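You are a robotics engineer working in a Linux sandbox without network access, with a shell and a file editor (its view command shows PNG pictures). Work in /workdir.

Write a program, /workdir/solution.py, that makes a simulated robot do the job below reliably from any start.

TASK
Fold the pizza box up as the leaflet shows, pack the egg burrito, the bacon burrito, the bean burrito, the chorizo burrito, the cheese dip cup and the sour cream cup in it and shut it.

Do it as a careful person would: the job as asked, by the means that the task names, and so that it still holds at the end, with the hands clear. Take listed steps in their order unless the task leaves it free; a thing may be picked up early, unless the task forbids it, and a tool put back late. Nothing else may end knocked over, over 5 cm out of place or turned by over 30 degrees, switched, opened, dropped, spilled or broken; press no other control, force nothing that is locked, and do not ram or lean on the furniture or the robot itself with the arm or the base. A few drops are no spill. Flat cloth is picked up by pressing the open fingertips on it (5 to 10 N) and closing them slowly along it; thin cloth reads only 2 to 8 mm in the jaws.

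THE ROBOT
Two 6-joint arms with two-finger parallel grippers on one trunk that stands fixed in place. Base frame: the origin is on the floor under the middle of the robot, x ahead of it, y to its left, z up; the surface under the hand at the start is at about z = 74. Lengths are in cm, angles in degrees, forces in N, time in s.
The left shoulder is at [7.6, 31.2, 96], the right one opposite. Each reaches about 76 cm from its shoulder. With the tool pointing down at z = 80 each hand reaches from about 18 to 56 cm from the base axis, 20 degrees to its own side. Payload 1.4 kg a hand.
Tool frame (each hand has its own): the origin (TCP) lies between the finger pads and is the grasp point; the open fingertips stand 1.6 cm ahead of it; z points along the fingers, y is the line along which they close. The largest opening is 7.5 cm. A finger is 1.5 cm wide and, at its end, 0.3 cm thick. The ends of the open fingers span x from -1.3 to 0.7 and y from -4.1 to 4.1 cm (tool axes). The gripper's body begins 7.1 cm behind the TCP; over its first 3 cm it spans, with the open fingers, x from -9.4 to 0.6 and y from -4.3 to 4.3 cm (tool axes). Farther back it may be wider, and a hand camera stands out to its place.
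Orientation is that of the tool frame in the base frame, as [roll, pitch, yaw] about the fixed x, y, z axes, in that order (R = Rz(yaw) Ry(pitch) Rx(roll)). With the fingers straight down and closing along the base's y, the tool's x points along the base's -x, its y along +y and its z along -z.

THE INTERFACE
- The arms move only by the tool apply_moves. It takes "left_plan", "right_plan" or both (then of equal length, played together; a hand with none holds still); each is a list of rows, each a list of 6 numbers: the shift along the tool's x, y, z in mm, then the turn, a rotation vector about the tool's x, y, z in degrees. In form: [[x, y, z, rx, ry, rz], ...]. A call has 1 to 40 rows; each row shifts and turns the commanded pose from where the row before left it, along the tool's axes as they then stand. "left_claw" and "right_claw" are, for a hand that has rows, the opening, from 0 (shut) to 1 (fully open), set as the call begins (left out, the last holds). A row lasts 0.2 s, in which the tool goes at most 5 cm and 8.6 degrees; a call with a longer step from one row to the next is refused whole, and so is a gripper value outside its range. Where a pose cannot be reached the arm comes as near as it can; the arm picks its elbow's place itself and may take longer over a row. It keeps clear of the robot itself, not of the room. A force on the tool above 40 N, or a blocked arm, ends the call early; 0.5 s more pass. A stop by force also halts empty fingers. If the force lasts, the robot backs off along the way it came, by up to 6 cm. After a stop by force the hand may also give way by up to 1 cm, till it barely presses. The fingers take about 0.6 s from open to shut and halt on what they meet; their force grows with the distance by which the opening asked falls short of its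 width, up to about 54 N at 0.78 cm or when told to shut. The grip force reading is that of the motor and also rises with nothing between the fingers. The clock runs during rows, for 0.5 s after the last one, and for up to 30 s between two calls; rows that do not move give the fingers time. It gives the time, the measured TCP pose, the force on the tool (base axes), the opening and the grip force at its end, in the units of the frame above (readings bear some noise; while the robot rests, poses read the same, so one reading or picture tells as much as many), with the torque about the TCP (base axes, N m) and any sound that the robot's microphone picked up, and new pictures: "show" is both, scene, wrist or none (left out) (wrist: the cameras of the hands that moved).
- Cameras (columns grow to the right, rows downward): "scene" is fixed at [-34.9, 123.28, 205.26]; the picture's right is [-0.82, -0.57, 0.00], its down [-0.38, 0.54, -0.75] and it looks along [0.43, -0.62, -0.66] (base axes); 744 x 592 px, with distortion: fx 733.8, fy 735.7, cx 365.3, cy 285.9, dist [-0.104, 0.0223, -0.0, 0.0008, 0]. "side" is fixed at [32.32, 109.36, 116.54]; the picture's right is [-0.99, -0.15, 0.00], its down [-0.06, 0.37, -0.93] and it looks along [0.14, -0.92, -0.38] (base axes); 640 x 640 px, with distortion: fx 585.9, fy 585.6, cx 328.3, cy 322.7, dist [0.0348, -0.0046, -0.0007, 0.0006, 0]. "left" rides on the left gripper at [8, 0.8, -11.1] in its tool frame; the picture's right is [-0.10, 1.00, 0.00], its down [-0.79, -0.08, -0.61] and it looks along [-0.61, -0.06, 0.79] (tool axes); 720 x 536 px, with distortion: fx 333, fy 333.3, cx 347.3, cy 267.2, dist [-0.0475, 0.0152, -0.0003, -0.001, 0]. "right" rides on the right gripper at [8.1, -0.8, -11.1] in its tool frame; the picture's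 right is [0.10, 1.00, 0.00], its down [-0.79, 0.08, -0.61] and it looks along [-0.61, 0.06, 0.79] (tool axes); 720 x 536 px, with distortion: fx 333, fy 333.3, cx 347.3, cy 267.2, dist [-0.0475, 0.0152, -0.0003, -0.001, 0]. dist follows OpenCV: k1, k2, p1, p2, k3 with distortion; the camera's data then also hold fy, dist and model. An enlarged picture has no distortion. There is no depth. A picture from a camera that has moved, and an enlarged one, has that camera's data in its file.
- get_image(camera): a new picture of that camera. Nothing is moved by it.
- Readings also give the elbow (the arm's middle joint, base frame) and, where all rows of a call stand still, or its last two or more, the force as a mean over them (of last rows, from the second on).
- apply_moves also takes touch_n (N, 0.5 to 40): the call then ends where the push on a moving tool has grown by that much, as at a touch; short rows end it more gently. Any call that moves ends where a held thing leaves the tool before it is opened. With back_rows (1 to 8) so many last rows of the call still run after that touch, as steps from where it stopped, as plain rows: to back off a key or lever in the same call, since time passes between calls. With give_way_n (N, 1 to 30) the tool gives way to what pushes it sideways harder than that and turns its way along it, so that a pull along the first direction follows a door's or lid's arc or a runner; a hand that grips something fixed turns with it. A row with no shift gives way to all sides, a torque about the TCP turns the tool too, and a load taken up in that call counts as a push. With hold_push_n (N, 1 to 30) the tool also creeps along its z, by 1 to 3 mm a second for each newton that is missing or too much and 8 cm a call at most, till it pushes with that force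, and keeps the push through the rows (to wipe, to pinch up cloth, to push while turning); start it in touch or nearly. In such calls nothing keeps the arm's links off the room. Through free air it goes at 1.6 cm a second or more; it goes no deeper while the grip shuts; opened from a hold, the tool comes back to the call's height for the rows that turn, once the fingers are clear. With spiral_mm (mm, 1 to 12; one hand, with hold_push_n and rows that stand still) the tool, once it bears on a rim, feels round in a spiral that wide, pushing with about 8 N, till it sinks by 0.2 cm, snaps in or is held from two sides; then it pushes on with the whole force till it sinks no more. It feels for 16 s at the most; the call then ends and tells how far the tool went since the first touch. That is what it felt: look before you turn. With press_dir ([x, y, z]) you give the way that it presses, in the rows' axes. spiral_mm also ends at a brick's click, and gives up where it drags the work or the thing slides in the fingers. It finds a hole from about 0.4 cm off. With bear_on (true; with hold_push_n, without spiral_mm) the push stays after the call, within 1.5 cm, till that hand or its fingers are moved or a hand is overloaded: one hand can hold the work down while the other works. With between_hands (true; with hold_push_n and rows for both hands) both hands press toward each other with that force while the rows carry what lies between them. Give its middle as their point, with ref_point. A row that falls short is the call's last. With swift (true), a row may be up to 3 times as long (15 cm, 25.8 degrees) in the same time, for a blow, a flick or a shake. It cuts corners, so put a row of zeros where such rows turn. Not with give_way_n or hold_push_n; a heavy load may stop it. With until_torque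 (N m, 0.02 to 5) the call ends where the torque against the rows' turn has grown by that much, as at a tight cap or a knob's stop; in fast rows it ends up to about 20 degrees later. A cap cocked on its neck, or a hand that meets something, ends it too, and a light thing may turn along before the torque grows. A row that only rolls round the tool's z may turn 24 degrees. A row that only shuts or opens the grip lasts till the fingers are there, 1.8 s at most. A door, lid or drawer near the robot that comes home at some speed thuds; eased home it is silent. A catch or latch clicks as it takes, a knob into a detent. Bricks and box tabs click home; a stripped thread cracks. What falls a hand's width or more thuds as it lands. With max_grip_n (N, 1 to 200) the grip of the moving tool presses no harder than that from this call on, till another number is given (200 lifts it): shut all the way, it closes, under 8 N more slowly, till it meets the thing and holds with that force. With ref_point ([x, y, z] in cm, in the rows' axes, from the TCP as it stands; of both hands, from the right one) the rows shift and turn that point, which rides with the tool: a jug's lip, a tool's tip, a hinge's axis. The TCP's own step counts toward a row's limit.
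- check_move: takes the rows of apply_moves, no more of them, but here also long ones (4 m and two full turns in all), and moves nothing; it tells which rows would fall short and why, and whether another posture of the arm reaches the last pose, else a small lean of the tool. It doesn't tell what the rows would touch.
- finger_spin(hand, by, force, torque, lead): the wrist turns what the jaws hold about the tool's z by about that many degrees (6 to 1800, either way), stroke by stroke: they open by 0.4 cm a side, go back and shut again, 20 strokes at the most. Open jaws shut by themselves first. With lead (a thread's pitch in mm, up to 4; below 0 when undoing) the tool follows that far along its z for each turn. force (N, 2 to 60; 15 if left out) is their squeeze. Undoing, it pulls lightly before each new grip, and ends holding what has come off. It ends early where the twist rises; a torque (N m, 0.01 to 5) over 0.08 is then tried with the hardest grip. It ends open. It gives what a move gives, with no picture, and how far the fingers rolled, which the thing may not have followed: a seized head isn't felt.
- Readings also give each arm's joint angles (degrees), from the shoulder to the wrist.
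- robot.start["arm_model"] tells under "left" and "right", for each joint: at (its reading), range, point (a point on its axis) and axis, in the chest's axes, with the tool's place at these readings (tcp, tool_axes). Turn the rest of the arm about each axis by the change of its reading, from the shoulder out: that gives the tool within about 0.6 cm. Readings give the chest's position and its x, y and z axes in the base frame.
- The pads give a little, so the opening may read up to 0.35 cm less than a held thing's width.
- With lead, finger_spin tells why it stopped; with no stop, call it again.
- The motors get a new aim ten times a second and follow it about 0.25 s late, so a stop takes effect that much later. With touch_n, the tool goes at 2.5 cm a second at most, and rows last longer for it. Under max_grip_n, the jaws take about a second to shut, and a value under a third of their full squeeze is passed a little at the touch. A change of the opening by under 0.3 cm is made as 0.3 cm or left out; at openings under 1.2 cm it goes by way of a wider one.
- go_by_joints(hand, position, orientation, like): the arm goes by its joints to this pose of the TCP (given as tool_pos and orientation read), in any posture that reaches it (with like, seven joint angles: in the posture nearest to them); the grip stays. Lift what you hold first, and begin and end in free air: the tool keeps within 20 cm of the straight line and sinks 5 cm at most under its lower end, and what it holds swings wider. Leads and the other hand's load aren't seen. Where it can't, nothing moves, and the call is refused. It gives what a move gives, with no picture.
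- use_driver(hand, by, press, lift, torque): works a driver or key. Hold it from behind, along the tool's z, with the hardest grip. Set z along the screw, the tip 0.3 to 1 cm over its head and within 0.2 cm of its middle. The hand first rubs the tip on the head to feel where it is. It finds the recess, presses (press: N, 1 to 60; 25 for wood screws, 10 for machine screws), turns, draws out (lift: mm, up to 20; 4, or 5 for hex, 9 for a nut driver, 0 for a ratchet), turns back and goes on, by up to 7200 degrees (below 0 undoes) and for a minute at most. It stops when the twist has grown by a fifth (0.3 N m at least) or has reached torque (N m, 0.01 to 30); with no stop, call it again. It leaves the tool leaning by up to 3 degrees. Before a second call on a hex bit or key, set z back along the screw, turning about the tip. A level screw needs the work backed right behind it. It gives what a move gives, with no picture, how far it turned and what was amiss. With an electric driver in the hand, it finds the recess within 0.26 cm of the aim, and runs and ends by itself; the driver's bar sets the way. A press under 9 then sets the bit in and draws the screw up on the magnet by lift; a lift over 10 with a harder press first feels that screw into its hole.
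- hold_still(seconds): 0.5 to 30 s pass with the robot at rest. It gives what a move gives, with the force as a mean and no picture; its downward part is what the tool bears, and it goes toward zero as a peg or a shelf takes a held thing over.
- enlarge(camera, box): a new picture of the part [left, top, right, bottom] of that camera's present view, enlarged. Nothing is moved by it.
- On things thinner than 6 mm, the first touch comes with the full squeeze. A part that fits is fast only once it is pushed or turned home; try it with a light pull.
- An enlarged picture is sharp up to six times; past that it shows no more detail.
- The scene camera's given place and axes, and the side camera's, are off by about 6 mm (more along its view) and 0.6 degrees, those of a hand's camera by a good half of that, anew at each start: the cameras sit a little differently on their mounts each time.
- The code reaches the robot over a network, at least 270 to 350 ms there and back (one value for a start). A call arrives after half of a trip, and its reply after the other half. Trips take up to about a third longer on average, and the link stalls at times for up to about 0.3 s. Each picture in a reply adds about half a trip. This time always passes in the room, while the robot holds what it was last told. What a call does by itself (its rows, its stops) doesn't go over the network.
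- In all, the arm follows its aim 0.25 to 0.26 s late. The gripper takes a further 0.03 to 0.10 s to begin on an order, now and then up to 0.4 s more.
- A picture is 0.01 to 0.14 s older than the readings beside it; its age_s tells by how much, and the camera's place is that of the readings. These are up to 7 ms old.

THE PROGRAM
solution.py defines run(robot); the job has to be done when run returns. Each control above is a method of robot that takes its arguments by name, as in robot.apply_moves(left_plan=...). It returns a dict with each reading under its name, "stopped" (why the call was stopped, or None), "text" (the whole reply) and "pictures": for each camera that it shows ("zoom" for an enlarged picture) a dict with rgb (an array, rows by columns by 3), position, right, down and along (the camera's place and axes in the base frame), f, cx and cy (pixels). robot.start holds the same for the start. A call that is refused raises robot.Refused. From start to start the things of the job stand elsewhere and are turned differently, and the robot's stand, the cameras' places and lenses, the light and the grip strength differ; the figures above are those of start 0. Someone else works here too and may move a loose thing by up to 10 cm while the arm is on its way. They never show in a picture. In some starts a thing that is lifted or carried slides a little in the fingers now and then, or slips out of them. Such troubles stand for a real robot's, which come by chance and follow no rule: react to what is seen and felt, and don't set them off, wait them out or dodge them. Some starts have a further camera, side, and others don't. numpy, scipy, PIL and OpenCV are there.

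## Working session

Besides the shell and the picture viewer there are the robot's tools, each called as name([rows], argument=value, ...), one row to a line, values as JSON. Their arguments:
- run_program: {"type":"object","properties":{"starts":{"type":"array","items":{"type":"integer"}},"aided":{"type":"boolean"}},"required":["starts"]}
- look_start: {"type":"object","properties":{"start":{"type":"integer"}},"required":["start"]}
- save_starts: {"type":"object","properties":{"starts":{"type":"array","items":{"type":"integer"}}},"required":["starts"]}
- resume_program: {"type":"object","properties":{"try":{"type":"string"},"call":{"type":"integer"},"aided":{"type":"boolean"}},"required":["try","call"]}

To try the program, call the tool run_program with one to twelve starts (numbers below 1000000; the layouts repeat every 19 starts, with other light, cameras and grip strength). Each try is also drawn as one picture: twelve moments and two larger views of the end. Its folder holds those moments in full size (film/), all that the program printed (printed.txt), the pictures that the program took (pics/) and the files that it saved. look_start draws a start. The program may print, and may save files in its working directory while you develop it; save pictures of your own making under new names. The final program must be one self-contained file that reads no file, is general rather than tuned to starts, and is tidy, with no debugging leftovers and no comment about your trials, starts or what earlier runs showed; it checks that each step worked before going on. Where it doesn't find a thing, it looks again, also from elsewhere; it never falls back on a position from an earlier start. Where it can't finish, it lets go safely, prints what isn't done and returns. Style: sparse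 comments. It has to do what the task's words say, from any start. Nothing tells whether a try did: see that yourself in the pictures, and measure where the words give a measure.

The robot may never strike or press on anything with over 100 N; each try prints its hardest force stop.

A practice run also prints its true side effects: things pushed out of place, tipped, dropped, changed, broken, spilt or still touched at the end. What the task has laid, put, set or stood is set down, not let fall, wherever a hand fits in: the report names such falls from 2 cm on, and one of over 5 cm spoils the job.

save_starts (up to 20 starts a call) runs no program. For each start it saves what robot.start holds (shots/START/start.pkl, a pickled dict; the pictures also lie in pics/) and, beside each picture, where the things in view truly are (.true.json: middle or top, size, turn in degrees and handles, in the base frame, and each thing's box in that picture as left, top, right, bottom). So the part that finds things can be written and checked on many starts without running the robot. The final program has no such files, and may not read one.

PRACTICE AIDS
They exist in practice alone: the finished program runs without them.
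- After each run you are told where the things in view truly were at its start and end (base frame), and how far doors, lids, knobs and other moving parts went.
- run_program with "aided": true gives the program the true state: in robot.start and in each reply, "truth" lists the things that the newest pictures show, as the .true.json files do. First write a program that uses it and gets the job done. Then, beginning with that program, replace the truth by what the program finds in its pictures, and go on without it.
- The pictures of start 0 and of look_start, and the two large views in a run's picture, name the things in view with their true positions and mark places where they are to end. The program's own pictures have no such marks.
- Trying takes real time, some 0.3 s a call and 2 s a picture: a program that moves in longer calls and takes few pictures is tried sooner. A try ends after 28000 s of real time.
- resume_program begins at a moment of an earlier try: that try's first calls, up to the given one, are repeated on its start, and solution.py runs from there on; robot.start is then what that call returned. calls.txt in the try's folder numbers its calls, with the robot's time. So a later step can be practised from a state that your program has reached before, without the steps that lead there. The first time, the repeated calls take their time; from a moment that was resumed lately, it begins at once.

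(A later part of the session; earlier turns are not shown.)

run_program(starts=[1013,1025,1010,1020,1023,1016,1014,1018,1019,1022,1024,1007], aided=false)

```text
start 1013: the program ran to its end; ended at 1817 s after 709 calls; force stops 1, the hardest at 40 N; side effects: none; picture: runs/085_start1013/film.png
truly, at the start (base frame, cm): pizza box middle [29.0, -8.0, 74.1], turned 7.0 degrees; egg burrito middle [17.5, -52.7, 75.8], turned -59.0 degrees; pizza box inside top [29.0, -7.8, 74.3], turned 7.0 degrees; bacon burrito middle [26.5, -43.6, 75.8], turned -90.0 degrees; bean burrito middle [35.0, -46.8, 75.8], turned -120.0 degrees; chorizo burrito middle [50.9, -46.5, 75.8], turned 148.0 degrees; cheese dip cup middle [54.8, 23.5, 75.7], turned 149.0 degrees; sour cream cup middle [50.7, 36.2, 75.7], turned 74.0 degrees; pizza box lid flap middle [24.6, 30.6, 74.1], turned to 0.0 degrees (shut 90.0, open 0.0); pizza box inner wall middle [31.2, -27.4, 74.1], turned to -0.0 degrees (shut 90.0, open 0.0); pizza box wall top middle [30.9, -24.4, 74.1], turned to -0.0 degrees (shut 90.0, open 0.0); pizza box front wall middle [30.5, -21.3, 74.1], turned to -0.0 degrees (shut 90.0, open 0.0); pizza box right lid wing middle [37.8, 19.9, 74.1], turned to 0.0 degrees (shut 90.0, open 0.0); pizza box left front ear middle [17.7, -22.6, 74.1], turned to -0.0 degrees (shut 90.0, open 0.0); pizza box lid middle [26.0, 18.2, 74.1], turned to 0.0 degrees (shut 90.0, open 0.0); pizza box right front ear middle [43.3, -19.7, 74.1], turned to -0.0 degrees (shut 90.0, open 0.0)
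truly, at the end (base frame, cm): pizza box middle [35.7, -7.9, 74.1], turned -6.0 degrees; egg burrito middle [33.5, 0.2, 76.1], turned -6.0 degrees; pizza box inside top [35.7, -7.7, 74.3], turned -6.0 degrees; bacon burrito middle [32.9, -4.2, 76.1], turned -7.0 degrees; bean burrito middle [33.0, -8.5, 76.1], turned 173.0 degrees; chorizo burrito middle [32.3, -13.7, 76.1], turned 174.0 degrees; cheese dip cup middle [41.8, -2.4, 76.0], turned -127.0 degrees; sour cream cup middle [41.6, -9.3, 76.0], turned 158.0 degrees; pizza box wall top middle [34.6, -18.2, 79.7], turned to 84.3 degrees (shut 90.0, open 0.0); pizza box front wall middle [34.6, -18.5, 76.9], turned to 89.6 degrees (shut 90.0, open 0.0); pizza box left front ear middle [27.4, -17.4, 76.9], turned to 89.6 degrees (shut 90.0, open 0.0); pizza box inner wall middle [34.7, -17.8, 77.0], turned to 96.1 degrees (shut 90.0, open 0.0); pizza box lid flap middle [34.7, -17.4, 76.7], turned to 84.6 degrees (shut 90.0, open 0.0); pizza box right front ear middle [41.8, -18.9, 76.9], turned to 89.6 degrees (shut 90.0, open 0.0); pizza box lid middle [35.8, -7.2, 79.3], turned to 93.9 degrees (shut 90.0, open 0.0); pizza box left side middle [25.6, -6.8, 76.9], turned to 89.6 degrees (shut 90.0, open 0.0)
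truly, parts that move: pizza box lid flap turns from 90 (shut) to 0 (open) degrees: 0 at the start, 0 to 115.7 on the way, 84.6 at the end; pizza box inner wall turns from 90 (shut) to 0 (open) degrees: -0 at the start, -0 to 121.9 on the way, 96.1 at the end; pizza box wall top turns from 90 (shut) to 0 (open) degrees: -0 at the start, -0 to 84.3 on the way, 84.3 at the end; pizza box front wall turns from 90 (shut) to 0 (open) degrees: -0 at the start, -0 to 94.8 on the way, 89.6 at the end; pizza box right lid wing turns from 90 (shut) to 0 (open) degrees: 0 at the start, 0 to 164 on the way, 88.1 at the end; pizza box left front ear turns from 90 (shut) to 0 (open) degrees: -0 at the start, -15.6 to 147.9 on the way, 89.6 at the end; pizza box lid turns from 90 (shut) to 0 (open) degrees: 0 at the start, -2.4 to 93.9 on the way, 93.9 at the end; pizza box right front ear turns from 90 (shut) to 0 (open) degrees: -0 at the start, -11.1 to 145.8 on the way, 89.6 at the end
raising the side walls: the left hand could not reach its aim

start 1025: the program ran to its end; ended at 1842 s after 690 calls; force stops 0; side effects: none; picture: runs/085_start1025/film.png
truly, at the start (base frame, cm): pizza box middle [31.9, -7.8, 74.1], turned 10.0 degrees; egg burrito middle [22.6, -50.2, 75.8], turned 55.0 degrees; pizza box inside top [31.9, -7.6, 74.3], turned 10.0 degrees; bacon burrito middle [32.7, -41.4, 75.8], turned -103.0 degrees; bean burrito middle [62.7, -42.7, 75.8], turned 34.0 degrees; chorizo burrito middle [44.4, -44.8, 75.8], turned -100.0 degrees; cheese dip cup middle [47.6, 42.2, 75.7], turned -168.0 degrees; sour cream cup middle [46.8, 23.6, 75.7], turned -122.0 degrees; pizza box inner wall middle [35.2, -27.1, 74.1], turned to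 -0.0 degrees (shut 90.0, open 0.0); pizza box wall top middle [34.7, -24.1, 74.1], turned to -0.0 degrees (shut 90.0, open 0.0); pizza box front wall middle [34.2, -21.0, 74.1], turned to -0.0 degrees (shut 90.0, open 0.0); pizza box left front ear middle [21.4, -23.0, 74.1], turned to -0.0 degrees (shut 90.0, open 0.0); pizza box lid flap middle [25.4, 30.4, 74.1], turned to 0.0 degrees (shut 90.0, open 0.0); pizza box right lid wing middle [39.2, 20.5, 74.1], turned to 0.0 degrees (shut 90.0, open 0.0); pizza box left side middle [19.2, -10.0, 74.1], turned to 0.0 degrees (shut 90.0, open 0.0); pizza box right front ear middle [46.9, -18.7, 74.1], turned to -0.0 degrees (shut 90.0, open 0.0)
truly, at the end (base frame, cm): pizza box middle [39.7, -10.9, 74.1], turned 2.0 degrees; egg burrito middle [36.9, -3.3, 76.1], turned -179.0 degrees; pizza box inside top [39.7, -10.7, 74.3], turned 2.0 degrees; bacon burrito middle [37.1, -7.6, 76.1], turned -180.0 degrees; bean burrito middle [36.3, -11.9, 76.1], turned 0.0 degrees; chorizo burrito middle [37.3, -17.1, 76.1], turned -177.0 degrees; cheese dip cup middle [45.0, -4.7, 76.0], turned -79.0 degrees; sour cream cup middle [45.7, -12.6, 76.0], turned -121.0 degrees; pizza box left front ear middle [32.8, -21.5, 76.9], turned to 89.6 degrees (shut 90.0, open 0.0); pizza box wall top middle [40.1, -21.3, 79.7], turned to 84.4 degrees (shut 90.0, open 0.0); pizza box front wall middle [40.1, -21.6, 76.9], turned to 89.6 degrees (shut 90.0, open 0.0); pizza box inner wall middle [40.1, -20.9, 77.0], turned to 96.1 degrees (shut 90.0, open 0.0); pizza box lid flap middle [40.0, -20.5, 76.7], turned to 84.4 degrees (shut 90.0, open 0.0); pizza box right front ear middle [47.3, -21.0, 76.9], turned to 89.6 degrees (shut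 90.0, open 0.0); pizza box left side middle [29.5, -11.3, 76.9], turned to 89.6 degrees (shut 90.0, open 0.0); pizza box left lid wing middle [29.9, -10.9, 77.1], turned to 88.1 degrees (shut 90.0, open 0.0)
truly, parts that move: pizza box inner wall turns from 90 (shut) to 0 (open) degrees: -0 at the start, -0 to 121.3 on the way, 96.1 at the end; pizza box wall top turns from 90 (shut) to 0 (open) degrees: -0 at the start, -0 to 87 on the way, 84.4 at the end; pizza box front wall turns from 90 (shut) to 0 (open) degrees: -0 at the start, -0 to 95.4 on the way, 89.6 at the end; pizza box left front ear turns from 90 (shut) to 0 (open) degrees: -0 at the start, -14.6 to 148.3 on the way, 89.6 at the end; pizza box lid flap turns from 90 (shut) to 0 (open) degrees: 0 at the start, 0 to 115.5 on the way, 84.4 at the end; pizza box right lid wing turns from 90 (shut) to 0 (open) degrees: 0 at the start, 0 to 168.5 on the way, 88.1 at the end; pizza box left side turns from 90 (shut) to 0 (open) degrees: 0 at the start, 0 to 141.8 on the way, 89.6 at the end; pizza box right front ear turns from 90 (shut) to 0 (open) degrees: -0 at the start, -11.2 to 147.3 on the way, 89.6 at the end

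start 1010: the program ran to its end; ended at 1862 s after 681 calls; force stops 0; side effects: none; picture: runs/085_start1010/film.png
truly, at the start (base frame, cm): pizza box middle [37.5, -8.5, 74.1], turned -2.0 degrees; egg burrito middle [23.7, -48.9, 75.8], turned 69.0 degrees; pizza box inside top [37.5, -8.3, 74.3], turned -2.0 degrees; bacon burrito middle [33.8, -44.9, 75.8], turned -94.0 degrees; bean burrito middle [40.6, -39.4, 75.8], turned -94.0 degrees; chorizo burrito middle [55.8, -41.3, 75.8], turned 90.0 degrees; cheese dip cup middle [50.5, 36.0, 75.7], turned -174.0 degrees; sour cream cup middle [40.5, 38.2, 75.7], turned 90.0 degrees; pizza box inner wall middle [36.9, -28.0, 74.2], turned to -0.0 degrees (shut 90.0, open 0.0); pizza box wall top middle [37.0, -25.0, 74.2], turned to -0.0 degrees (shut 90.0, open 0.0); pizza box left front ear middle [24.2, -21.3, 74.1], turned to 0.0 degrees (shut 90.0, open 0.0); pizza box lid flap middle [38.7, 30.3, 74.1], turned to 0.0 degrees (shut 90.0, open 0.0); pizza box front wall middle [37.1, -21.9, 74.2], turned to 0.0 degrees (shut 90.0, open 0.0); pizza box left lid wing middle [26.4, 18.6, 74.1], turned to 0.0 degrees (shut 90.0, open 0.0); pizza box lid middle [38.3, 17.9, 74.1], turned to 0.0 degrees (shut 90.0, open 0.0); pizza box right front ear middle [50.0, -22.1, 74.1], turned to 0.0 degrees (shut 90.0, open 0.0)
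truly, at the end (base frame, cm): pizza box middle [37.7, -12.4, 74.1], turned 1.0 degrees; egg burrito middle [34.4, -4.5, 76.1], turned -178.0 degrees; pizza box inside top [37.7, -12.2, 74.3], turned 1.0 degrees; bacon burrito middle [34.4, -8.9, 76.1], turned 0.0 degrees; bean burrito middle [34.9, -13.2, 76.1], turned 180.0 degrees; chorizo burrito middle [34.2, -18.8, 76.1], turned -179.0 degrees; cheese dip cup middle [43.2, -6.6, 76.0], turned -83.0 degrees; sour cream cup middle [44.0, -14.7, 76.0], turned 90.0 degrees; pizza box left front ear middle [30.6, -22.8, 76.9], turned to 89.6 degrees (shut 90.0, open 0.0); pizza box wall top middle [37.8, -22.7, 79.7], turned to 87.6 degrees (shut 90.0, open 0.0); pizza box front wall middle [37.8, -23.1, 76.9], turned to 89.5 degrees (shut 90.0, open 0.0); pizza box inner wall middle [37.8, -22.4, 77.0], turned to 92.7 degrees (shut 90.0, open 0.0); pizza box lid flap middle [37.8, -22.0, 76.7], turned to 84.6 degrees (shut 90.0, open 0.0); pizza box right front ear middle [45.0, -22.6, 76.9], turned to 89.6 degrees (shut 90.0, open 0.0); pizza box left side middle [27.5, -12.5, 76.9], turned to 89.6 degrees (shut 90.0, open 0.0); pizza box left lid wing middle [28.1, -12.1, 77.1], turned to 94.3 degrees (shut 90.0, open 0.0)
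truly, parts that move: pizza box inner wall turns from 90 (shut) to 0 (open) degrees: -0 at the start, -0 to 122.4 on the way, 92.7 at the end; pizza box wall top turns from 90 (shut) to 0 (open) degrees: -0 at the start, -0 to 87.6 on the way, 87.6 at the end; pizza box left front ear turns from 90 (shut) to 0 (open) degrees: 0 at the start, -18 to 147 on the way, 89.6 at the end; pizza box lid flap turns from 90 (shut) to 0 (open) degrees: 0 at the start, 0 to 115.9 on the way, 84.6 at the end; pizza box front wall turns from 90 (shut) to 0 (open) degrees: 0 at the start, 0 to 94.1 on the way, 89.5 at the end; pizza box left lid wing turns from 90 (shut) to 0 (open) degrees: 0 at the start, 0 to 172 on the way, 94.3 at the end; pizza box lid turns from 90 (shut) to 0 (open) degrees: 0 at the start, -1.8 to 94 on the way, 94 at the end; pizza box right front ear turns from 90 (shut) to 0 (open) degrees: 0 at the start, -6.9 to 147.6 on the way, 89.6 at the end

start 1020: the program ran to its end; ended at 1987 s after 745 calls; force stops 0; side effects: none; picture: runs/085_start1020/film.png
truly, at the start (base frame, cm): pizza box middle [35.6, -9.3, 74.1], turned 5.0 degrees; egg burrito middle [24.1, -35.9, 75.8], turned -180.0 degrees; pizza box inside top [35.6, -9.1, 74.3], turned 5.0 degrees; bacon burrito middle [35.0, -39.6, 75.8], turned -86.0 degrees; bean burrito middle [43.6, -43.4, 75.8], turned -90.0 degrees; chorizo burrito middle [61.9, -25.5, 75.8], turned 152.0 degrees; cheese dip cup middle [42.3, 43.4, 75.7], turned -52.0 degrees; sour cream cup middle [57.7, 44.1, 75.7], turned -145.0 degrees; pizza box left back ear middle [21.5, 2.8, 74.1], turned to 0.0 degrees (shut 90.0, open 0.0); pizza box back wall middle [34.3, 4.1, 74.1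], turned to -0.0 degrees (shut 90.0, open 0.0); pizza box left lid wing middle [21.3, 16.2, 74.1], turned to 0.0 degrees (shut 90.0, open 0.0); pizza box lid middle [33.1, 17.0, 74.1], turned to 0.0 degrees (shut 90.0, open 0.0); pizza box wall top middle [37.1, -25.7, 74.1], turned to -0.0 degrees (shut 90.0, open 0.0); pizza box inner wall middle [37.4, -28.7, 74.1], turned to -0.0 degrees (shut 90.0, open 0.0); pizza box front wall middle [36.8, -22.6, 74.1], turned to -0.0 degrees (shut 90.0, open 0.0); pizza box left side middle [22.7, -10.4, 74.1], turned to 0.0 degrees (shut 90.0, open 0.0)
truly, at the end (base frame, cm): pizza box middle [38.6, -12.0, 74.1], turned 0.0 degrees; egg burrito middle [35.8, -4.2, 76.1], turned 178.0 degrees; pizza box inside top [38.6, -11.8, 74.3], turned 0.0 degrees; bacon burrito middle [35.6, -8.5, 76.1], turned 179.0 degrees; bean burrito middle [35.5, -12.8, 76.1], turned 179.0 degrees; chorizo burrito middle [35.3, -18.0, 76.1], turned 179.0 degrees; cheese dip cup middle [44.5, -5.8, 76.0], turned 37.0 degrees; sour cream cup middle [44.7, -13.9, 76.0], turned -99.0 degrees; pizza box left front ear middle [31.3, -22.3, 76.9], turned to 89.6 degrees (shut 90.0, open 0.0); pizza box wall top middle [38.5, -22.3, 79.6], turned to 91.9 degrees (shut 90.0, open 0.0); pizza box front wall middle [38.5, -22.7, 76.9], turned to 89.5 degrees (shut 90.0, open 0.0); pizza box inner wall middle [38.5, -22.0, 76.9], turned to 88.5 degrees (shut 90.0, open 0.0); pizza box lid flap middle [38.5, -21.5, 76.7], turned to 84.5 degrees (shut 90.0, open 0.0); pizza box right front ear middle [45.7, -22.4, 76.9], turned to 89.6 degrees (shut 90.0, open 0.0); pizza box left side middle [28.4, -11.9, 76.9], turned to 89.6 degrees (shut 90.0,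 open 0.0); pizza box left lid wing middle [29.0, -11.5, 77.1], turned to 93.4 degrees (shut 90.0, open 0.0)
truly, parts that move: pizza box left back ear turns from 90 (shut) to 0 (open) degrees: 0 at the start, -19.3 to 170.4 on the way, 89.5 at the end; pizza box back wall turns from 90 (shut) to 0 (open) degrees: -0 at the start, -1.2 to 90.4 on the way, 87.8 at the end; pizza box left lid wing turns from 90 (shut) to 0 (open) degrees: 0 at the start, 0 to 172 on the way, 93.4 at the end; pizza box lid turns from 90 (shut) to 0 (open) degrees: 0 at the start, -1.8 to 94 on the way, 94 at the end; pizza box wall top turns from 90 (shut) to 0 (open) degrees: -0 at the start, -0 to 91.9 on the way, 91.9 at the end; pizza box inner wall turns from 90 (shut) to 0 (open) degrees: -0 at the start, -0 to 120.1 on the way, 88.5 at the end; pizza box front wall turns from 90 (shut) to 0 (open) degrees: -0 at the start, -0 to 96.5 on the way, 89.5 at the end; pizza box left side turns from 90 (shut) to 0 (open) degrees: 0 at the start, -0.1 to 144.7 on the way, 89.6 at the end
clearing the table: the egg burrito did not get to its place

start 1023: the program ran to its end; ended at 1955 s after 746 calls; force stops 0; side effects: none; picture: runs/085_start1023/film.png
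truly, at the start (base frame, cm): pizza box middle [43.3, -14.0, 74.1], turned 2.0 degrees; egg burrito middle [39.1, -42.8, 75.8], turned 165.0 degrees; pizza box inside top [43.3, -13.8, 74.3], turned 2.0 degrees; bacon burrito middle [49.7, -47.9, 75.8], turned -85.0 degrees; bean burrito middle [60.5, -43.1, 75.8], turned -81.0 degrees; chorizo burrito middle [69.9, -31.1, 75.8], turned 82.0 degrees; cheese dip cup middle [47.0, 40.8, 75.7], turned 103.0 degrees; sour cream cup middle [66.8, 33.4, 75.7], turned 175.0 degrees; pizza box lid flap middle [41.7, 24.7, 74.1], turned to 0.0 degrees (shut 90.0, open 0.0); pizza box left lid wing middle [30.3, 12.2, 74.1], turned to 0.0 degrees (shut 90.0, open 0.0); pizza box lid middle [42.2, 12.3, 74.1], turned to 0.0 degrees (shut 90.0, open 0.0); pizza box left front ear middle [30.9, -27.8, 74.1], turned to -0.0 degrees (shut 90.0, open 0.0); pizza box inner wall middle [44.0, -33.5, 74.1], turned to -0.0 degrees (shut 90.0, open 0.0); pizza box wall top middle [43.9, -30.5, 74.1], turned to -0.0 degrees (shut 90.0, open 0.0); pizza box right lid wing middle [54.1, 13.1, 74.1], turned to 0.0 degrees (shut 90.0, open 0.0); pizza box front wall middle [43.8, -27.4, 74.1], turned to -0.0 degrees (shut 90.0, open 0.0)
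truly, at the end (base frame, cm): pizza box middle [39.6, -11.2, 74.1], turned 0.0 degrees; egg burrito middle [36.5, -3.2, 76.1], turned 180.0 degrees; pizza box inside top [39.6, -11.1, 74.3], turned 0.0 degrees; bacon burrito middle [36.5, -7.8, 76.1], turned 1.0 degrees; bean burrito middle [36.4, -12.3, 76.1], turned 178.0 degrees; chorizo burrito middle [36.1, -17.5, 76.3], turned 2.0 degrees; cheese dip cup middle [45.4, -5.0, 76.0], turned -171.0 degrees; sour cream cup middle [45.3, -12.7, 76.0], turned 86.0 degrees; pizza box left front ear middle [32.4, -21.6, 76.9], turned to 89.6 degrees (shut 90.0, open 0.0); pizza box wall top middle [39.6, -21.6, 79.6], turned to 91.1 degrees (shut 90.0, open 0.0); pizza box front wall middle [39.6, -21.9, 76.9], turned to 89.5 degrees (shut 90.0, open 0.0); pizza box inner wall middle [39.6, -21.2, 76.9], turned to 89.1 degrees (shut 90.0, open 0.0); pizza box lid flap middle [39.6, -20.8, 76.8], turned to 85.1 degrees (shut 90.0, open 0.0); pizza box right front ear middle [46.8, -21.6, 76.9], turned to 89.6 degrees (shut 90.0, open 0.0); pizza box left side middle [29.4, -11.2, 76.9], turned to 89.6 degrees (shut 90.0, open 0.0); pizza box left lid wing middle [30.1, -10.8, 77.2], turned to 95.0 degrees (shut 90.0, open 0.0)
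truly, parts that move: pizza box lid flap turns from 90 (shut) to 0 (open) degrees: 0 at the start, 0 to 115.2 on the way, 85.1 at the end; pizza box left lid wing turns from 90 (shut) to 0 (open) degrees: 0 at the start, 0 to 163.9 on the way, 95 at the end; pizza box lid turns from 90 (shut) to 0 (open) degrees: 0 at the start, -4.8 to 93.7 on the way, 93.7 at the end; pizza box left front ear turns from 90 (shut) to 0 (open) degrees: -0 at the start, -17 to 148.9 on the way, 89.6 at the end; pizza box inner wall turns from 90 (shut) to 0 (open) degrees: -0 at the start, -0 to 121.3 on the way, 89.1 at the end; pizza box wall top turns from 90 (shut) to 0 (open) degrees: -0 at the start, -0.1 to 91.1 on the way, 91.1 at the end; pizza box right lid wing turns from 90 (shut) to 0 (open) degrees: 0 at the start, 0 to 172 on the way, 93 at the end; pizza box front wall turns from 90 (shut) to 0 (open) degrees: -0 at the start, -0 to 97.5 on the way, 89.5 at the end

start 1016: the program ran to its end; ended at 1975 s after 771 calls; force stops 0; side effects: none; picture: runs/085_start1016/film.png
truly, at the start (base frame, cm): pizza box middle [40.2, 9.0, 74.1], turned 7.0 degrees; egg burrito middle [34.5, -23.3, 75.8], turned 88.0 degrees; pizza box inside top [40.2, 9.2, 74.3], turned 7.0 degrees; bacon burrito middle [40.3, -34.7, 75.8], turned -174.0 degrees; bean burrito middle [53.6, -25.6, 75.8], turned -83.0 degrees; chorizo burrito middle [66.8, -27.0, 75.8], turned 76.0 degrees; cheese dip cup middle [55.1, 55.4, 75.7], turned -165.0 degrees; sour cream cup middle [65.9, 39.5, 75.7], turned 2.0 degrees; pizza box lid flap middle [35.5, 47.5, 74.1], turned to 0.0 degrees (shut 90.0, open 0.0); pizza box left lid wing middle [25.2, 34.1, 74.1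], turned to 0.0 degrees (shut 90.0, open 0.0); pizza box lid middle [37.0, 35.2, 74.1], turned to 0.0 degrees (shut 90.0, open 0.0); pizza box right lid wing middle [48.8, 37.0, 74.1], turned to 0.0 degrees (shut 90.0, open 0.0); pizza box left back ear middle [25.8, 20.6, 74.1], turned to 0.0 degrees (shut 90.0, open 0.0); pizza box back wall middle [38.6, 22.4, 74.1], turned to -0.0 degrees (shut 90.0, open 0.0); pizza box right back ear middle [51.4, 23.8, 74.1], turned to 0.0 degrees (shut 90.0, open 0.0); pizza box inner wall middle [42.6, -10.4, 74.1], turned to -0.0 degrees (shut 90.0, open 0.0)
truly, at the end (base frame, cm): pizza box middle [38.0, -12.0, 74.1], turned 1.0 degrees; egg burrito middle [35.4, -4.2, 76.1], turned 1.0 degrees; pizza box inside top [38.0, -11.8, 74.3], turned 1.0 degrees; bacon burrito middle [35.2, -8.5, 76.1], turned 179.0 degrees; bean burrito middle [35.1, -12.8, 76.1], turned -1.0 degrees; chorizo burrito middle [35.7, -17.4, 76.1], turned 1.0 degrees; cheese dip cup middle [43.8, -5.6, 76.0], turned -162.0 degrees; sour cream cup middle [44.2, -14.2, 76.0], turned -82.0 degrees; pizza box left front ear middle [30.9, -22.4, 76.9], turned to 89.6 degrees (shut 90.0, open 0.0); pizza box wall top middle [38.2, -22.3, 79.7], turned to 89.1 degrees (shut 90.0, open 0.0); pizza box front wall middle [38.2, -22.7, 76.9], turned to 89.5 degrees (shut 90.0, open 0.0); pizza box inner wall middle [38.2, -22.0, 77.0], turned to 91.4 degrees (shut 90.0, open 0.0); pizza box lid flap middle [38.1, -21.6, 76.7], turned to 84.4 degrees (shut 90.0, open 0.0); pizza box right front ear middle [45.4, -22.2, 76.9], turned to 89.6 degrees (shut 90.0, open 0.0); pizza box left side middle [27.9, -12.1, 76.9], turned to 89.6 degrees (shut 90.0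, open 0.0); pizza box left lid wing middle [28.3, -11.7, 77.1], turned to 89.5 degrees (shut 90.0, open 0.0)
truly, parts that move: pizza box lid flap turns from 90 (shut) to 0 (open) degrees: 0 at the start, 0 to 106.5 on the way, 84.4 at the end; pizza box left lid wing turns from 90 (shut) to 0 (open) degrees: 0 at the start, 0 to 155.3 on the way, 89.5 at the end; pizza box lid turns from 90 (shut) to 0 (open) degrees: 0 at the start, -2.7 to 94 on the way, 94 at the end; pizza box right lid wing turns from 90 (shut) to 0 (open) degrees: 0 at the start, 0 to 162.1 on the way, 89.7 at the end; pizza box left back ear turns from 90 (shut) to 0 (open) degrees: 0 at the start, -16.5 to 167.7 on the way, 89.9 at the end; pizza box back wall turns from 90 (shut) to 0 (open) degrees: -0 at the start, -1.3 to 90.4 on the way, 87.9 at the end; pizza box right back ear turns from 90 (shut) to 0 (open) degrees: 0 at the start, -9.7 to 164 on the way, 89.5 at the end; pizza box inner wall turns from 90 (shut) to 0 (open) degrees: -0 at the start, -0 to 120.8 on the way, 91.4 at the end

start 1014: the program ran to its end; ended at 1794 s after 595 calls; force stops 1, the hardest at 40 N; side effects: none; picture: runs/085_start1014/film.png
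truly, at the start (base frame, cm): pizza box middle [46.0, -10.6, 74.1], turned 27.0 degrees; egg burrito middle [34.8, -34.3, 75.8], turned -34.0 degrees; pizza box inside top [45.9, -10.4, 74.3], turned 27.0 degrees; bacon burrito middle [50.4, -41.5, 75.8], turned 116.0 degrees; bean burrito middle [68.3, -18.6, 75.8], turned -134.0 degrees; chorizo burrito middle [65.5, -35.8, 75.8], turned -112.0 degrees; cheese dip cup middle [50.6, 44.7, 75.7], turned -56.0 degrees; sour cream cup middle [58.8, 45.1, 75.7], turned 38.0 degrees; pizza box lid flap middle [28.3, 23.9, 74.1], turned to 0.0 degrees (shut 90.0, open 0.0); pizza box left front ear middle [40.6, -28.2, 74.1], turned to -0.0 degrees (shut 90.0, open 0.0); pizza box right lid wing middle [44.4, 18.6, 74.1], turned to 0.0 degrees (shut 90.0, open 0.0); pizza box lid middle [34.0, 12.9, 74.1], turned to 0.0 degrees (shut 90.0, open 0.0); pizza box inner wall middle [54.9, -28.0, 74.1], turned to -0.0 degrees (shut 90.0, open 0.0); pizza box left lid wing middle [23.2, 7.8, 74.1], turned to 0.0 degrees (shut 90.0, open 0.0)
truly, at the end (base frame, cm): pizza box middle [37.9, -15.6, 74.1], turned -13.0 degrees; egg burrito middle [36.4, -44.6, 75.8], turned -90.0 degrees; pizza box inside top [37.9, -15.4, 74.3], turned -13.0 degrees; bacon burrito middle [50.4, -41.5, 75.8], turned 116.0 degrees; bean burrito middle [40.2, -56.5, 75.8], turned -147.0 degrees; chorizo burrito middle [65.5, -35.8, 75.8], turned -112.0 degrees; cheese dip cup middle [44.1, 50.5, 75.7], turned -56.0 degrees; sour cream cup middle [34.0, 50.9, 75.7], turned 39.0 degrees; pizza box wall top middle [35.6, -25.6, 79.7], turned to 77.3 degrees (shut 90.0, open 0.0); pizza box left front ear middle [28.5, -24.0, 77.0], turned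 to 89.6 degrees (shut 90.0, open 0.0); pizza box front wall middle [35.5, -26.0, 76.9], turned to 89.6 degrees (shut 90.0, open 0.0); pizza box inner wall middle [35.7, -25.3, 77.1], turned to 101.8 degrees (shut 90.0, open 0.0); pizza box right front ear middle [42.7, -27.3, 77.0], turned to 89.6 degrees (shut 90.0, open 0.0); pizza box lid flap middle [46.5, 22.2, 74.5], turned to 0.6 degrees (shut 90.0, open 0.0); pizza box left side middle [28.0, -13.3, 76.9], turned to 88.9 degrees (shut 90.0, open 0.0); pizza box left lid wing middle [33.0, 12.9, 76.2], turned to 50.8 degrees (shut 90.0, open 0.0)
truly, parts that move: pizza box lid flap turns from 90 (shut) to 0 (open) degrees: 0 at the start, 0 to 2.5 on the way, 0.6 at the end; pizza box left front ear turns from 90 (shut) to 0 (open) degrees: -0 at the start, -29.8 to 148.1 on the way, 89.6 at the end; pizza box right lid wing turns from 90 (shut) to 0 (open) degrees: 0 at the start, 0 to 101.5 on the way, 50.9 at the end; pizza box lid turns from 90 (shut) to 0 (open) degrees: 0 at the start, -4.6 to 13.9 on the way, -2.8 at the end; pizza box inner wall turns from 90 (shut) to 0 (open) degrees: -0 at the start, -0.1 to 123.7 on the way, 101.8 at the end; pizza box left lid wing turns from 90 (shut) to 0 (open) degrees: 0 at the start, 0 to 102.4 on the way, 50.8 at the end; pizza box back wall turns from 90 (shut) to 0 (open) degrees: -0 at the start, -1.4 to 3.2 on the way, 3 at the end; pizza box right back ear turns from 90 (shut) to 0 (open) degrees: 0 at the start, -16.8 to 167.3 on the way, 90.3 at the end
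folding the flap: the fingers missed the flap
folding the flap: the left hand was stopped on its way
folding the flap: the fingers missed the flap
folding the flap: the left hand was stopped on its way
Stopped: folding the flap did not work. Not done: folding the lid, packing the food, shutting the box.

start 1018: the program ran to its end; ended at 2075 s after 826 calls; force stops 0; side effects: none; picture: runs/085_start1018/film.png
truly, at the start (base frame, cm): pizza box middle [45.9, 1.7, 74.1], turned -24.0 degrees; egg burrito middle [33.5, -32.1, 75.8], turned -151.0 degrees; pizza box inside top [45.9, 1.9, 74.3], turned -24.0 degrees; bacon burrito middle [51.9, -32.1, 75.8], turned -80.0 degrees; bean burrito middle [65.1, -29.6, 75.8], turned -48.0 degrees; chorizo burrito middle [64.9, -11.2, 75.8], turned -90.0 degrees; cheese dip cup middle [60.4, 50.1, 75.7], turned 14.0 degrees; sour cream cup middle [44.2, 55.6, 75.7], turned -98.0 degrees; pizza box left lid wing middle [45.6, 30.9, 74.1], turned to 0.0 degrees (shut 90.0, open 0.0); pizza box lid flap middle [61.3, 37.2, 74.1], turned to 0.0 degrees (shut 90.0, open 0.0); pizza box inner wall middle [38.0, -16.2, 74.1], turned to -0.0 degrees (shut 90.0, open 0.0); pizza box left back ear middle [39.3, 19.0, 74.1], turned to 0.0 degrees (shut 90.0, open 0.0); pizza box lid middle [56.4, 25.8, 74.1], turned to 0.0 degrees (shut 90.0, open 0.0); pizza box wall top middle [39.3, -13.4, 74.1], turned to -0.0 degrees (shut 90.0, open 0.0)
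truly, at the end (base frame, cm): pizza box middle [37.9, -11.1, 74.1], turned 1.0 degrees; egg burrito middle [35.0, -3.3, 76.1], turned -179.0 degrees; pizza box inside top [37.9, -10.9, 74.3], turned 1.0 degrees; bacon burrito middle [35.1, -7.6, 76.1], turned -180.0 degrees; bean burrito middle [35.1, -12.0, 76.1], turned -1.0 degrees; chorizo burrito middle [35.4, -17.5, 76.3], turned -178.0 degrees; cheese dip cup middle [43.6, -5.2, 76.0], turned -76.0 degrees; sour cream cup middle [44.0, -11.8, 76.0], turned -100.0 degrees; pizza box left front ear middle [30.8, -21.5, 76.9], turned to 89.6 degrees (shut 90.0, open 0.0); pizza box wall top middle [38.0, -21.5, 79.7], turned to 89.2 degrees (shut 90.0, open 0.0); pizza box front wall middle [38.0, -21.8, 76.9], turned to 89.5 degrees (shut 90.0, open 0.0); pizza box inner wall middle [38.0, -21.1, 77.0], turned to 91.2 degrees (shut 90.0, open 0.0); pizza box lid flap middle [38.0, -20.7, 76.7], turned to 84.4 degrees (shut 90.0, open 0.0); pizza box right front ear middle [45.2, -21.4, 76.9], turned to 89.6 degrees (shut 90.0, open 0.0); pizza box left side middle [27.7, -11.2, 76.9], turned to 89.6 degrees (shut 90.0, open 0.0); pizza box left lid wing middle [28.2, -10.8, 77.1], turned to 90.5 degrees (shut 90.0, open 0.0)
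truly, parts that move: pizza box left lid wing turns from 90 (shut) to 0 (open) degrees: 0 at the start, 0 to 162.1 on the way, 90.5 at the end; pizza box lid flap turns from 90 (shut) to 0 (open) degrees: 0 at the start, 0 to 114.6 on the way, 84.4 at the end; pizza box inner wall turns from 90 (shut) to 0 (open) degrees: -0 at the start, -0 to 120.4 on the way, 91.2 at the end; pizza box left back ear turns from 90 (shut) to 0 (open) degrees: 0 at the start, -12 to 168.4 on the way, 90.4 at the end; pizza box lid turns from 90 (shut) to 0 (open) degrees: 0 at the start, -1.9 to 94 on the way, 94 at the end; pizza box wall top turns from 90 (shut) to 0 (open) degrees: -0 at the start, -0 to 89.2 on the way, 89.2 at the end; pizza box left side turns from 90 (shut) to 0 (open) degrees: 0 at the start, 0 to 140.6 on the way, 89.6 at the end; pizza box back wall turns from 90 (shut) to 0 (open) degrees: -0 at the start, -1.4 to 90.4 on the way, 87.9 at the end
packing the bean burrito: the bean burrito has moved

start 1019: the program ran to its end; ended at 1875 s after 729 calls; force stops 0; side effects: none; picture: runs/085_start1019/film.png
truly, at the start (base frame, cm): pizza box middle [42.4, 4.9, 74.1], turned 25.0 degrees; egg burrito middle [23.3, -27.3, 75.8], turned 67.0 degrees; pizza box inside top [42.3, 5.0, 74.3], turned 25.0 degrees; bacon burrito middle [33.0, -33.0, 75.8], turned -87.0 degrees; bean burrito middle [45.8, -33.4, 75.8], turned -81.0 degrees; chorizo burrito middle [54.0, -26.2, 75.8], turned 93.0 degrees; cheese dip cup middle [59.8, 47.0, 75.7], turned -111.0 degrees; sour cream cup middle [42.2, 47.1, 75.7], turned 170.0 degrees; pizza box left front ear middle [36.3, -12.6, 74.1], turned to -0.0 degrees (shut 90.0, open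 0.0); pizza box lid flap middle [25.8, 39.9, 74.1], turned to 0.0 degrees (shut 90.0, open 0.0); pizza box wall top middle [49.4, -10.1, 74.1], turned to -0.0 degrees (shut 90.0, open 0.0); pizza box inner wall middle [50.7, -12.8, 74.1], turned to -0.0 degrees (shut 90.0, open 0.0); pizza box front wall middle [48.1, -7.3, 74.1], turned to -0.0 degrees (shut 90.0, open 0.0); pizza box left side middle [30.7, -0.6, 74.1], turned to 0.0 degrees (shut 90.0, open 0.0); pizza box right lid wing middle [41.7, 34.1, 74.1], turned to 0.0 degrees (shut 90.0, open 0.0); pizza box lid middle [31.1, 28.7, 74.1], turned to 0.0 degrees (shut 90.0, open 0.0)
truly, at the end (base frame, cm): pizza box middle [38.8, -11.6, 74.1], turned -1.0 degrees; pizza box inside top [38.8, -11.4, 74.3], turned -1.0 degrees; bacon burrito middle [35.9, -8.0, 76.1], turned -2.0 degrees; bean burrito middle [35.8, -12.3, 76.1], turned -2.0 degrees; chorizo burrito middle [35.6, -17.6, 76.1], turned 179.0 degrees; cheese dip cup middle [44.3, -6.0, 76.0], turned -19.0 degrees; sour cream cup middle [44.8, -13.5, 76.0], turned 170.0 degrees; pizza box left front ear middle [31.3, -21.8, 76.9], turned to 89.6 degrees (shut 90.0, open 0.0); pizza box wall top middle [38.5, -21.9, 79.6], turned to 92.1 degrees (shut 90.0, open 0.0); pizza box front wall middle [38.5, -22.3, 76.9], turned to 89.5 degrees (shut 90.0, open 0.0); pizza box inner wall middle [38.6, -21.6, 76.9], turned to 88.2 degrees (shut 90.0, open 0.0); pizza box lid flap middle [38.6, -21.2, 76.7], turned to 84.8 degrees (shut 90.0, open 0.0); pizza box right front ear middle [45.8, -22.1, 76.9], turned to 89.6 degrees (shut 90.0, open 0.0); pizza box left side middle [28.6, -11.4, 76.9], turned to 89.6 degrees (shut 90.0, open 0.0); pizza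 box lid middle [38.8, -10.9, 79.3], turned to 93.9 degrees (shut 90.0, open 0.0); pizza box right lid wing middle [48.5, -11.4, 77.1], turned to 89.3 degrees (shut 90.0, open 0.0)
truly, parts that move: pizza box left front ear turns from 90 (shut) to 0 (open) degrees: -0 at the start, -24.7 to 148 on the way, 89.6 at the end; pizza box lid flap turns from 90 (shut) to 0 (open) degrees: 0 at the start, 0 to 115.3 on the way, 84.8 at the end; pizza box wall top turns from 90 (shut) to 0 (open) degrees: -0 at the start, -0 to 92.1 on the way, 92.1 at the end; pizza box inner wall turns from 90 (shut) to 0 (open) degrees: -0 at the start, -0 to 120.7 on the way, 88.2 at the end; pizza box front wall turns from 90 (shut) to 0 (open) degrees: -0 at the start, -0 to 97 on the way, 89.5 at the end; pizza box left side turns from 90 (shut) to 0 (open) degrees: 0 at the start, 0 to 145.3 on the way, 89.6 at the end; pizza box right lid wing turns from 90 (shut) to 0 (open) degrees: 0 at the start, 0 to 172 on the way, 89.3 at the end; pizza box lid turns from 90 (shut) to 0 (open) degrees: 0 at the start, -4.1 to 94 on the way, 93.9 at the end

start 1022: the program ran to its end; ended at 1836 s after 718 calls; force stops 1, the hardest at 40 N; side effects: none; picture: runs/085_start1022/film.png
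truly, at the start (base frame, cm): pizza box middle [40.7, -10.2, 74.1], turned 32.0 degrees; egg burrito middle [63.3, -36.0, 75.8], turned 109.0 degrees; pizza box inside top [40.6, -10.1, 74.3], turned 32.0 degrees; bacon burrito middle [37.7, -46.9, 75.8], turned 18.0 degrees; bean burrito middle [34.7, -36.6, 75.8], turned 15.0 degrees; chorizo burrito middle [54.7, -33.1, 75.8], turned -93.0 degrees; cheese dip cup middle [68.3, 30.1, 75.7], turned -131.0 degrees; sour cream cup middle [54.9, 25.0, 75.7], turned 20.0 degrees; pizza box lid flap middle [20.4, 22.8, 74.1], turned to 0.0 degrees (shut 90.0, open 0.0); pizza box right lid wing middle [36.9, 18.7, 74.1], turned to 0.0 degrees (shut 90.0, open 0.0); pizza box lid middle [26.9, 12.2, 74.1], turned to 0.0 degrees (shut 90.0, open 0.0); pizza box left front ear middle [36.7, -28.3, 74.1], turned to -0.0 degrees (shut 90.0, open 0.0); pizza box right back ear middle [44.8, 7.8, 74.1], turned to 0.0 degrees (shut 90.0, open 0.0); pizza box left lid wing middle [16.6, 6.3, 74.1], turned to 0.0 degrees (shut 90.0, open 0.0); pizza box left side middle [29.7, -17.0, 74.1], turned to 0.0 degrees (shut 90.0, open 0.0)
truly, at the end (base frame, cm): pizza box middle [39.2, -11.7, 74.1], turned -1.0 degrees; egg burrito middle [36.5, -3.5, 76.1], turned 0.0 degrees; pizza box inside top [39.2, -11.5, 74.3], turned -1.0 degrees; bacon burrito middle [36.5, -8.2, 76.1], turned -1.0 degrees; bean burrito middle [36.1, -12.4, 76.1], turned -1.0 degrees; chorizo burrito middle [35.9, -17.7, 76.1], turned 0.0 degrees; cheese dip cup middle [45.0, -5.5, 76.0], turned -175.0 degrees; sour cream cup middle [45.2, -13.3, 76.0], turned 20.0 degrees; pizza box left front ear middle [31.8, -21.9, 76.9], turned to 89.6 degrees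 (shut 90.0, open 0.0); pizza box wall top middle [39.0, -22.0, 79.6], turned to 92.8 degrees (shut 90.0, open 0.0); pizza box front wall middle [39.0, -22.3, 76.9], turned to 89.5 degrees (shut 90.0, open 0.0); pizza box inner wall middle [39.0, -21.7, 76.9], turned to 87.5 degrees (shut 90.0, open 0.0); pizza box lid flap middle [39.0, -21.2, 76.7], turned to 84.6 degrees (shut 90.0, open 0.0); pizza box right front ear middle [46.2, -22.1, 76.9], turned to 89.6 degrees (shut 90.0, open 0.0); pizza box left side middle [29.0, -11.5, 76.9], turned to 89.6 degrees (shut 90.0, open 0.0); pizza box left lid wing middle [29.8, -11.1, 77.1], turned to 98.1 degrees (shut 90.0, open 0.0)
truly, parts that move: pizza box lid flap turns from 90 (shut) to 0 (open) degrees: 0 at the start, 0 to 115.9 on the way, 84.6 at the end; pizza box right lid wing turns from 90 (shut) to 0 (open) degrees: 0 at the start, 0 to 170.4 on the way, 88.2 at the end; pizza box lid turns from 90 (shut) to 0 (open) degrees: 0 at the start, -1.8 to 94 on the way, 94 at the end; pizza box left front ear turns from 90 (shut) to 0 (open) degrees: -0 at the start, -18 to 148 on the way, 89.6 at the end; pizza box right back ear turns from 90 (shut) to 0 (open) degrees: 0 at the start, -9.4 to 166 on the way, 89.6 at the end; pizza box left lid wing turns from 90 (shut) to 0 (open) degrees: 0 at the start, 0 to 170.8 on the way, 98.1 at the end; pizza box left side turns from 90 (shut) to 0 (open) degrees: 0 at the start, 0 to 142.9 on the way, 89.6 at the end; pizza box back wall turns from 90 (shut) to 0 (open) degrees: -0 at the start, -0.5 to 90.4 on the way, 87.8 at the end

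start 1024: the program ran to its end; ended at 1958 s after 748 calls; force stops 1, the hardest at 40 N; side effects: none; picture: runs/085_start1024/film.png
truly, at the start (base frame, cm): pizza box middle [33.8, -13.8, 74.1], turned -12.0 degrees; egg burrito middle [23.4, -44.1, 75.8], turned 36.0 degrees; pizza box inside top [33.9, -13.6, 74.3], turned -12.0 degrees; bacon burrito middle [38.4, -47.5, 75.8], turned -70.0 degrees; bean burrito middle [50.0, -52.6, 75.8], turned -3.0 degrees; chorizo burrito middle [52.5, -39.3, 75.8], turned -12.0 degrees; cheese dip cup middle [57.6, -3.9, 75.7], turned -128.0 degrees; sour cream cup middle [39.0, 38.5, 75.7], turned 85.0 degrees; pizza box inner wall middle [29.7, -32.9, 74.1], turned to -0.0 degrees (shut 90.0, open 0.0); pizza box wall top middle [30.3, -29.9, 74.1], turned to -0.0 degrees (shut 90.0, open 0.0); pizza box lid flap middle [42.1, 24.1, 74.1], turned to 0.0 degrees (shut 90.0, open 0.0); pizza box front wall middle [31.0, -26.9, 74.1], turned to -0.0 degrees (shut 90.0, open 0.0); pizza box right front ear middle [43.6, -29.5, 74.1], turned to -0.0 degrees (shut 90.0, open 0.0); pizza box left lid wing middle [27.9, 14.8, 74.1], turned to 0.0 degrees (shut 90.0, open 0.0); pizza box left front ear middle [18.4, -24.0, 74.1], turned to -0.0 degrees (shut 90.0, open 0.0); pizza box lid middle [39.4, 11.9, 74.1], turned to 0.0 degrees (shut 90.0, open 0.0)
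truly, at the end (base frame, cm): pizza box middle [39.0, -10.9, 74.1], turned -1.0 degrees; egg burrito middle [36.1, -3.1, 76.1], turned -1.0 degrees; pizza box inside top [39.0, -10.8, 74.3], turned -1.0 degrees; bacon burrito middle [36.2, -7.4, 76.1], turned -1.0 degrees; bean burrito middle [36.2, -11.7, 76.1], turned -1.0 degrees; chorizo burrito middle [35.7, -17.0, 76.1], turned 0.0 degrees; cheese dip cup middle [44.9, -5.0, 76.0], turned -84.0 degrees; sour cream cup middle [45.1, -12.3, 76.0], turned 84.0 degrees; pizza box left front ear middle [31.7, -21.2, 76.9], turned to 89.6 degrees (shut 90.0, open 0.0); pizza box wall top middle [38.9, -21.3, 79.7], turned to 85.8 degrees (shut 90.0, open 0.0); pizza box front wall middle [38.9, -21.6, 76.9], turned to 89.6 degrees (shut 90.0, open 0.0); pizza box inner wall middle [38.9, -20.9, 77.0], turned to 94.6 degrees (shut 90.0, open 0.0); pizza box lid flap middle [38.9, -20.5, 76.7], turned to 84.5 degrees (shut 90.0, open 0.0); pizza box right front ear middle [46.1, -21.3, 76.9], turned to 89.6 degrees (shut 90.0, open 0.0); pizza box left side middle [28.8, -10.8, 76.9], turned to 89.6 degrees (shut 90.0, open 0.0); pizza box left lid wing middle [29.4, -10.4, 77.1], turned to 93.6 degrees (shut 90.0, open 0.0)
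truly, parts that move: pizza box inner wall turns from 90 (shut) to 0 (open) degrees: -0 at the start, -0 to 122.2 on the way, 94.6 at the end; pizza box wall top turns from 90 (shut) to 0 (open) degrees: -0 at the start, -0.1 to 88.6 on the way, 85.8 at the end; pizza box lid flap turns from 90 (shut) to 0 (open) degrees: 0 at the start, 0 to 115.4 on the way, 84.5 at the end; pizza box front wall turns from 90 (shut) to 0 (open) degrees: -0 at the start, -0 to 95.4 on the way, 89.6 at the end; pizza box right front ear turns from 90 (shut) to 0 (open) degrees: -0 at the start, -16.3 to 148.2 on the way, 89.6 at the end; pizza box left lid wing turns from 90 (shut) to 0 (open) degrees: 0 at the start, 0 to 160.9 on the way, 93.6 at the end; pizza box left front ear turns from 90 (shut) to 0 (open) degrees: -0 at the start, -16.1 to 147.9 on the way, 89.6 at the end; pizza box lid turns from 90 (shut) to 0 (open) degrees: 0 at the start, -3.8 to 94 on the way, 94 at the end
packing the sour cream cup: the sour cream cup did not get to its place

start 1007: the program ran to its end; ended at 1951 s after 754 calls; force stops 0; side effects: none; picture: runs/085_start1007/film.png
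truly, at the start (base frame, cm): pizza box middle [45.6, 11.3, 74.1], turned 0.0 degrees; egg burrito middle [49.9, -29.0, 75.8], turned -33.0 degrees; pizza box inside top [45.6, 11.4, 74.3], turned 0.0 degrees; bacon burrito middle [32.6, -22.5, 75.8], turned 73.0 degrees; bean burrito middle [68.9, -12.2, 75.8], turned -152.0 degrees; chorizo burrito middle [71.0, -28.6, 75.8], turned 102.0 degrees; cheese dip cup middle [69.0, 49.9, 75.7], turned 141.0 degrees; sour cream cup middle [44.1, 62.6, 75.7], turned -166.0 degrees; pizza box lid flap middle [45.4, 50.1, 74.1], turned to 0.0 degrees (shut 90.0, open 0.0); pizza box left lid wing middle [33.6, 37.9, 74.1], turned to 0.0 degrees (shut 90.0, open 0.0); pizza box lid middle [45.5, 37.6, 74.1], turned to 0.0 degrees (shut 90.0, open 0.0); pizza box left back ear middle [32.6, 24.5, 74.1], turned to 0.0 degrees (shut 90.0, open 0.0); pizza box right lid wing middle [57.4, 38.0, 74.1], turned to 0.0 degrees (shut 90.0, open 0.0); pizza box back wall middle [45.5, 24.7, 74.1], turned to -0.0 degrees (shut 90.0, open 0.0); pizza box inner wall middle [45.7, -8.3, 74.1], turned to -0.0 degrees (shut 90.0, open 0.0)
truly, at the end (base frame, cm): pizza box middle [38.9, -10.8, 74.1], turned 0.0 degrees; egg burrito middle [36.1, -2.8, 76.1], turned 0.0 degrees; pizza box inside top [38.9, -10.7, 74.3], turned 0.0 degrees; bacon burrito middle [35.8, -7.5, 76.1], turned 0.0 degrees; bean burrito middle [36.1, -12.2, 76.1], turned 179.0 degrees; chorizo burrito middle [35.9, -16.6, 76.3], turned 0.0 degrees; cheese dip cup middle [44.9, -5.1, 76.0], turned -130.0 degrees; sour cream cup middle [44.6, -12.0, 76.0], turned -167.0 degrees; pizza box left front ear middle [31.7, -21.2, 76.9], turned to 89.6 degrees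 (shut 90.0, open 0.0); pizza box wall top middle [38.9, -21.2, 79.6], turned to 92.1 degrees (shut 90.0, open 0.0); pizza box front wall middle [38.9, -21.5, 76.9], turned to 89.5 degrees (shut 90.0, open 0.0); pizza box inner wall middle [38.9, -20.9, 76.9], turned to 88.4 degrees (shut 90.0, open 0.0); pizza box lid flap middle [38.9, -20.4, 76.7], turned to 84.5 degrees (shut 90.0, open 0.0); pizza box right front ear middle [46.1, -21.2, 76.9], turned to 89.6 degrees (shut 90.0, open 0.0); pizza box left side middle [28.7, -10.9, 76.9], turned to 89.6 degrees (shut 90.0, open 0.0); pizza box left lid wing middle [29.4, -10.5, 77.1], turned to 95.9 degrees (shut 90.0, open 0.0)
truly, parts that move: pizza box lid flap turns from 90 (shut) to 0 (open) degrees: 0 at the start, 0 to 115.4 on the way, 84.5 at the end; pizza box left lid wing turns from 90 (shut) to 0 (open) degrees: 0 at the start, 0 to 172 on the way, 95.9 at the end; pizza box lid turns from 90 (shut) to 0 (open) degrees: 0 at the start, -1.9 to 94 on the way, 94 at the end; pizza box left back ear turns from 90 (shut) to 0 (open) degrees: 0 at the start, -23.3 to 166.4 on the way, 89.6 at the end; pizza box right lid wing turns from 90 (shut) to 0 (open) degrees: 0 at the start, 0 to 172 on the way, 89.7 at the end; pizza box back wall turns from 90 (shut) to 0 (open) degrees: -0 at the start, -1 to 90.4 on the way, 87.9 at the end; pizza box inner wall turns from 90 (shut) to 0 (open) degrees: -0 at the start, -0 to 110.4 on the way, 88.4 at the end; pizza box left side turns from 90 (shut) to 0 (open) degrees: 0 at the start, 0 to 144.8 on the way, 89.6 at the end
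```

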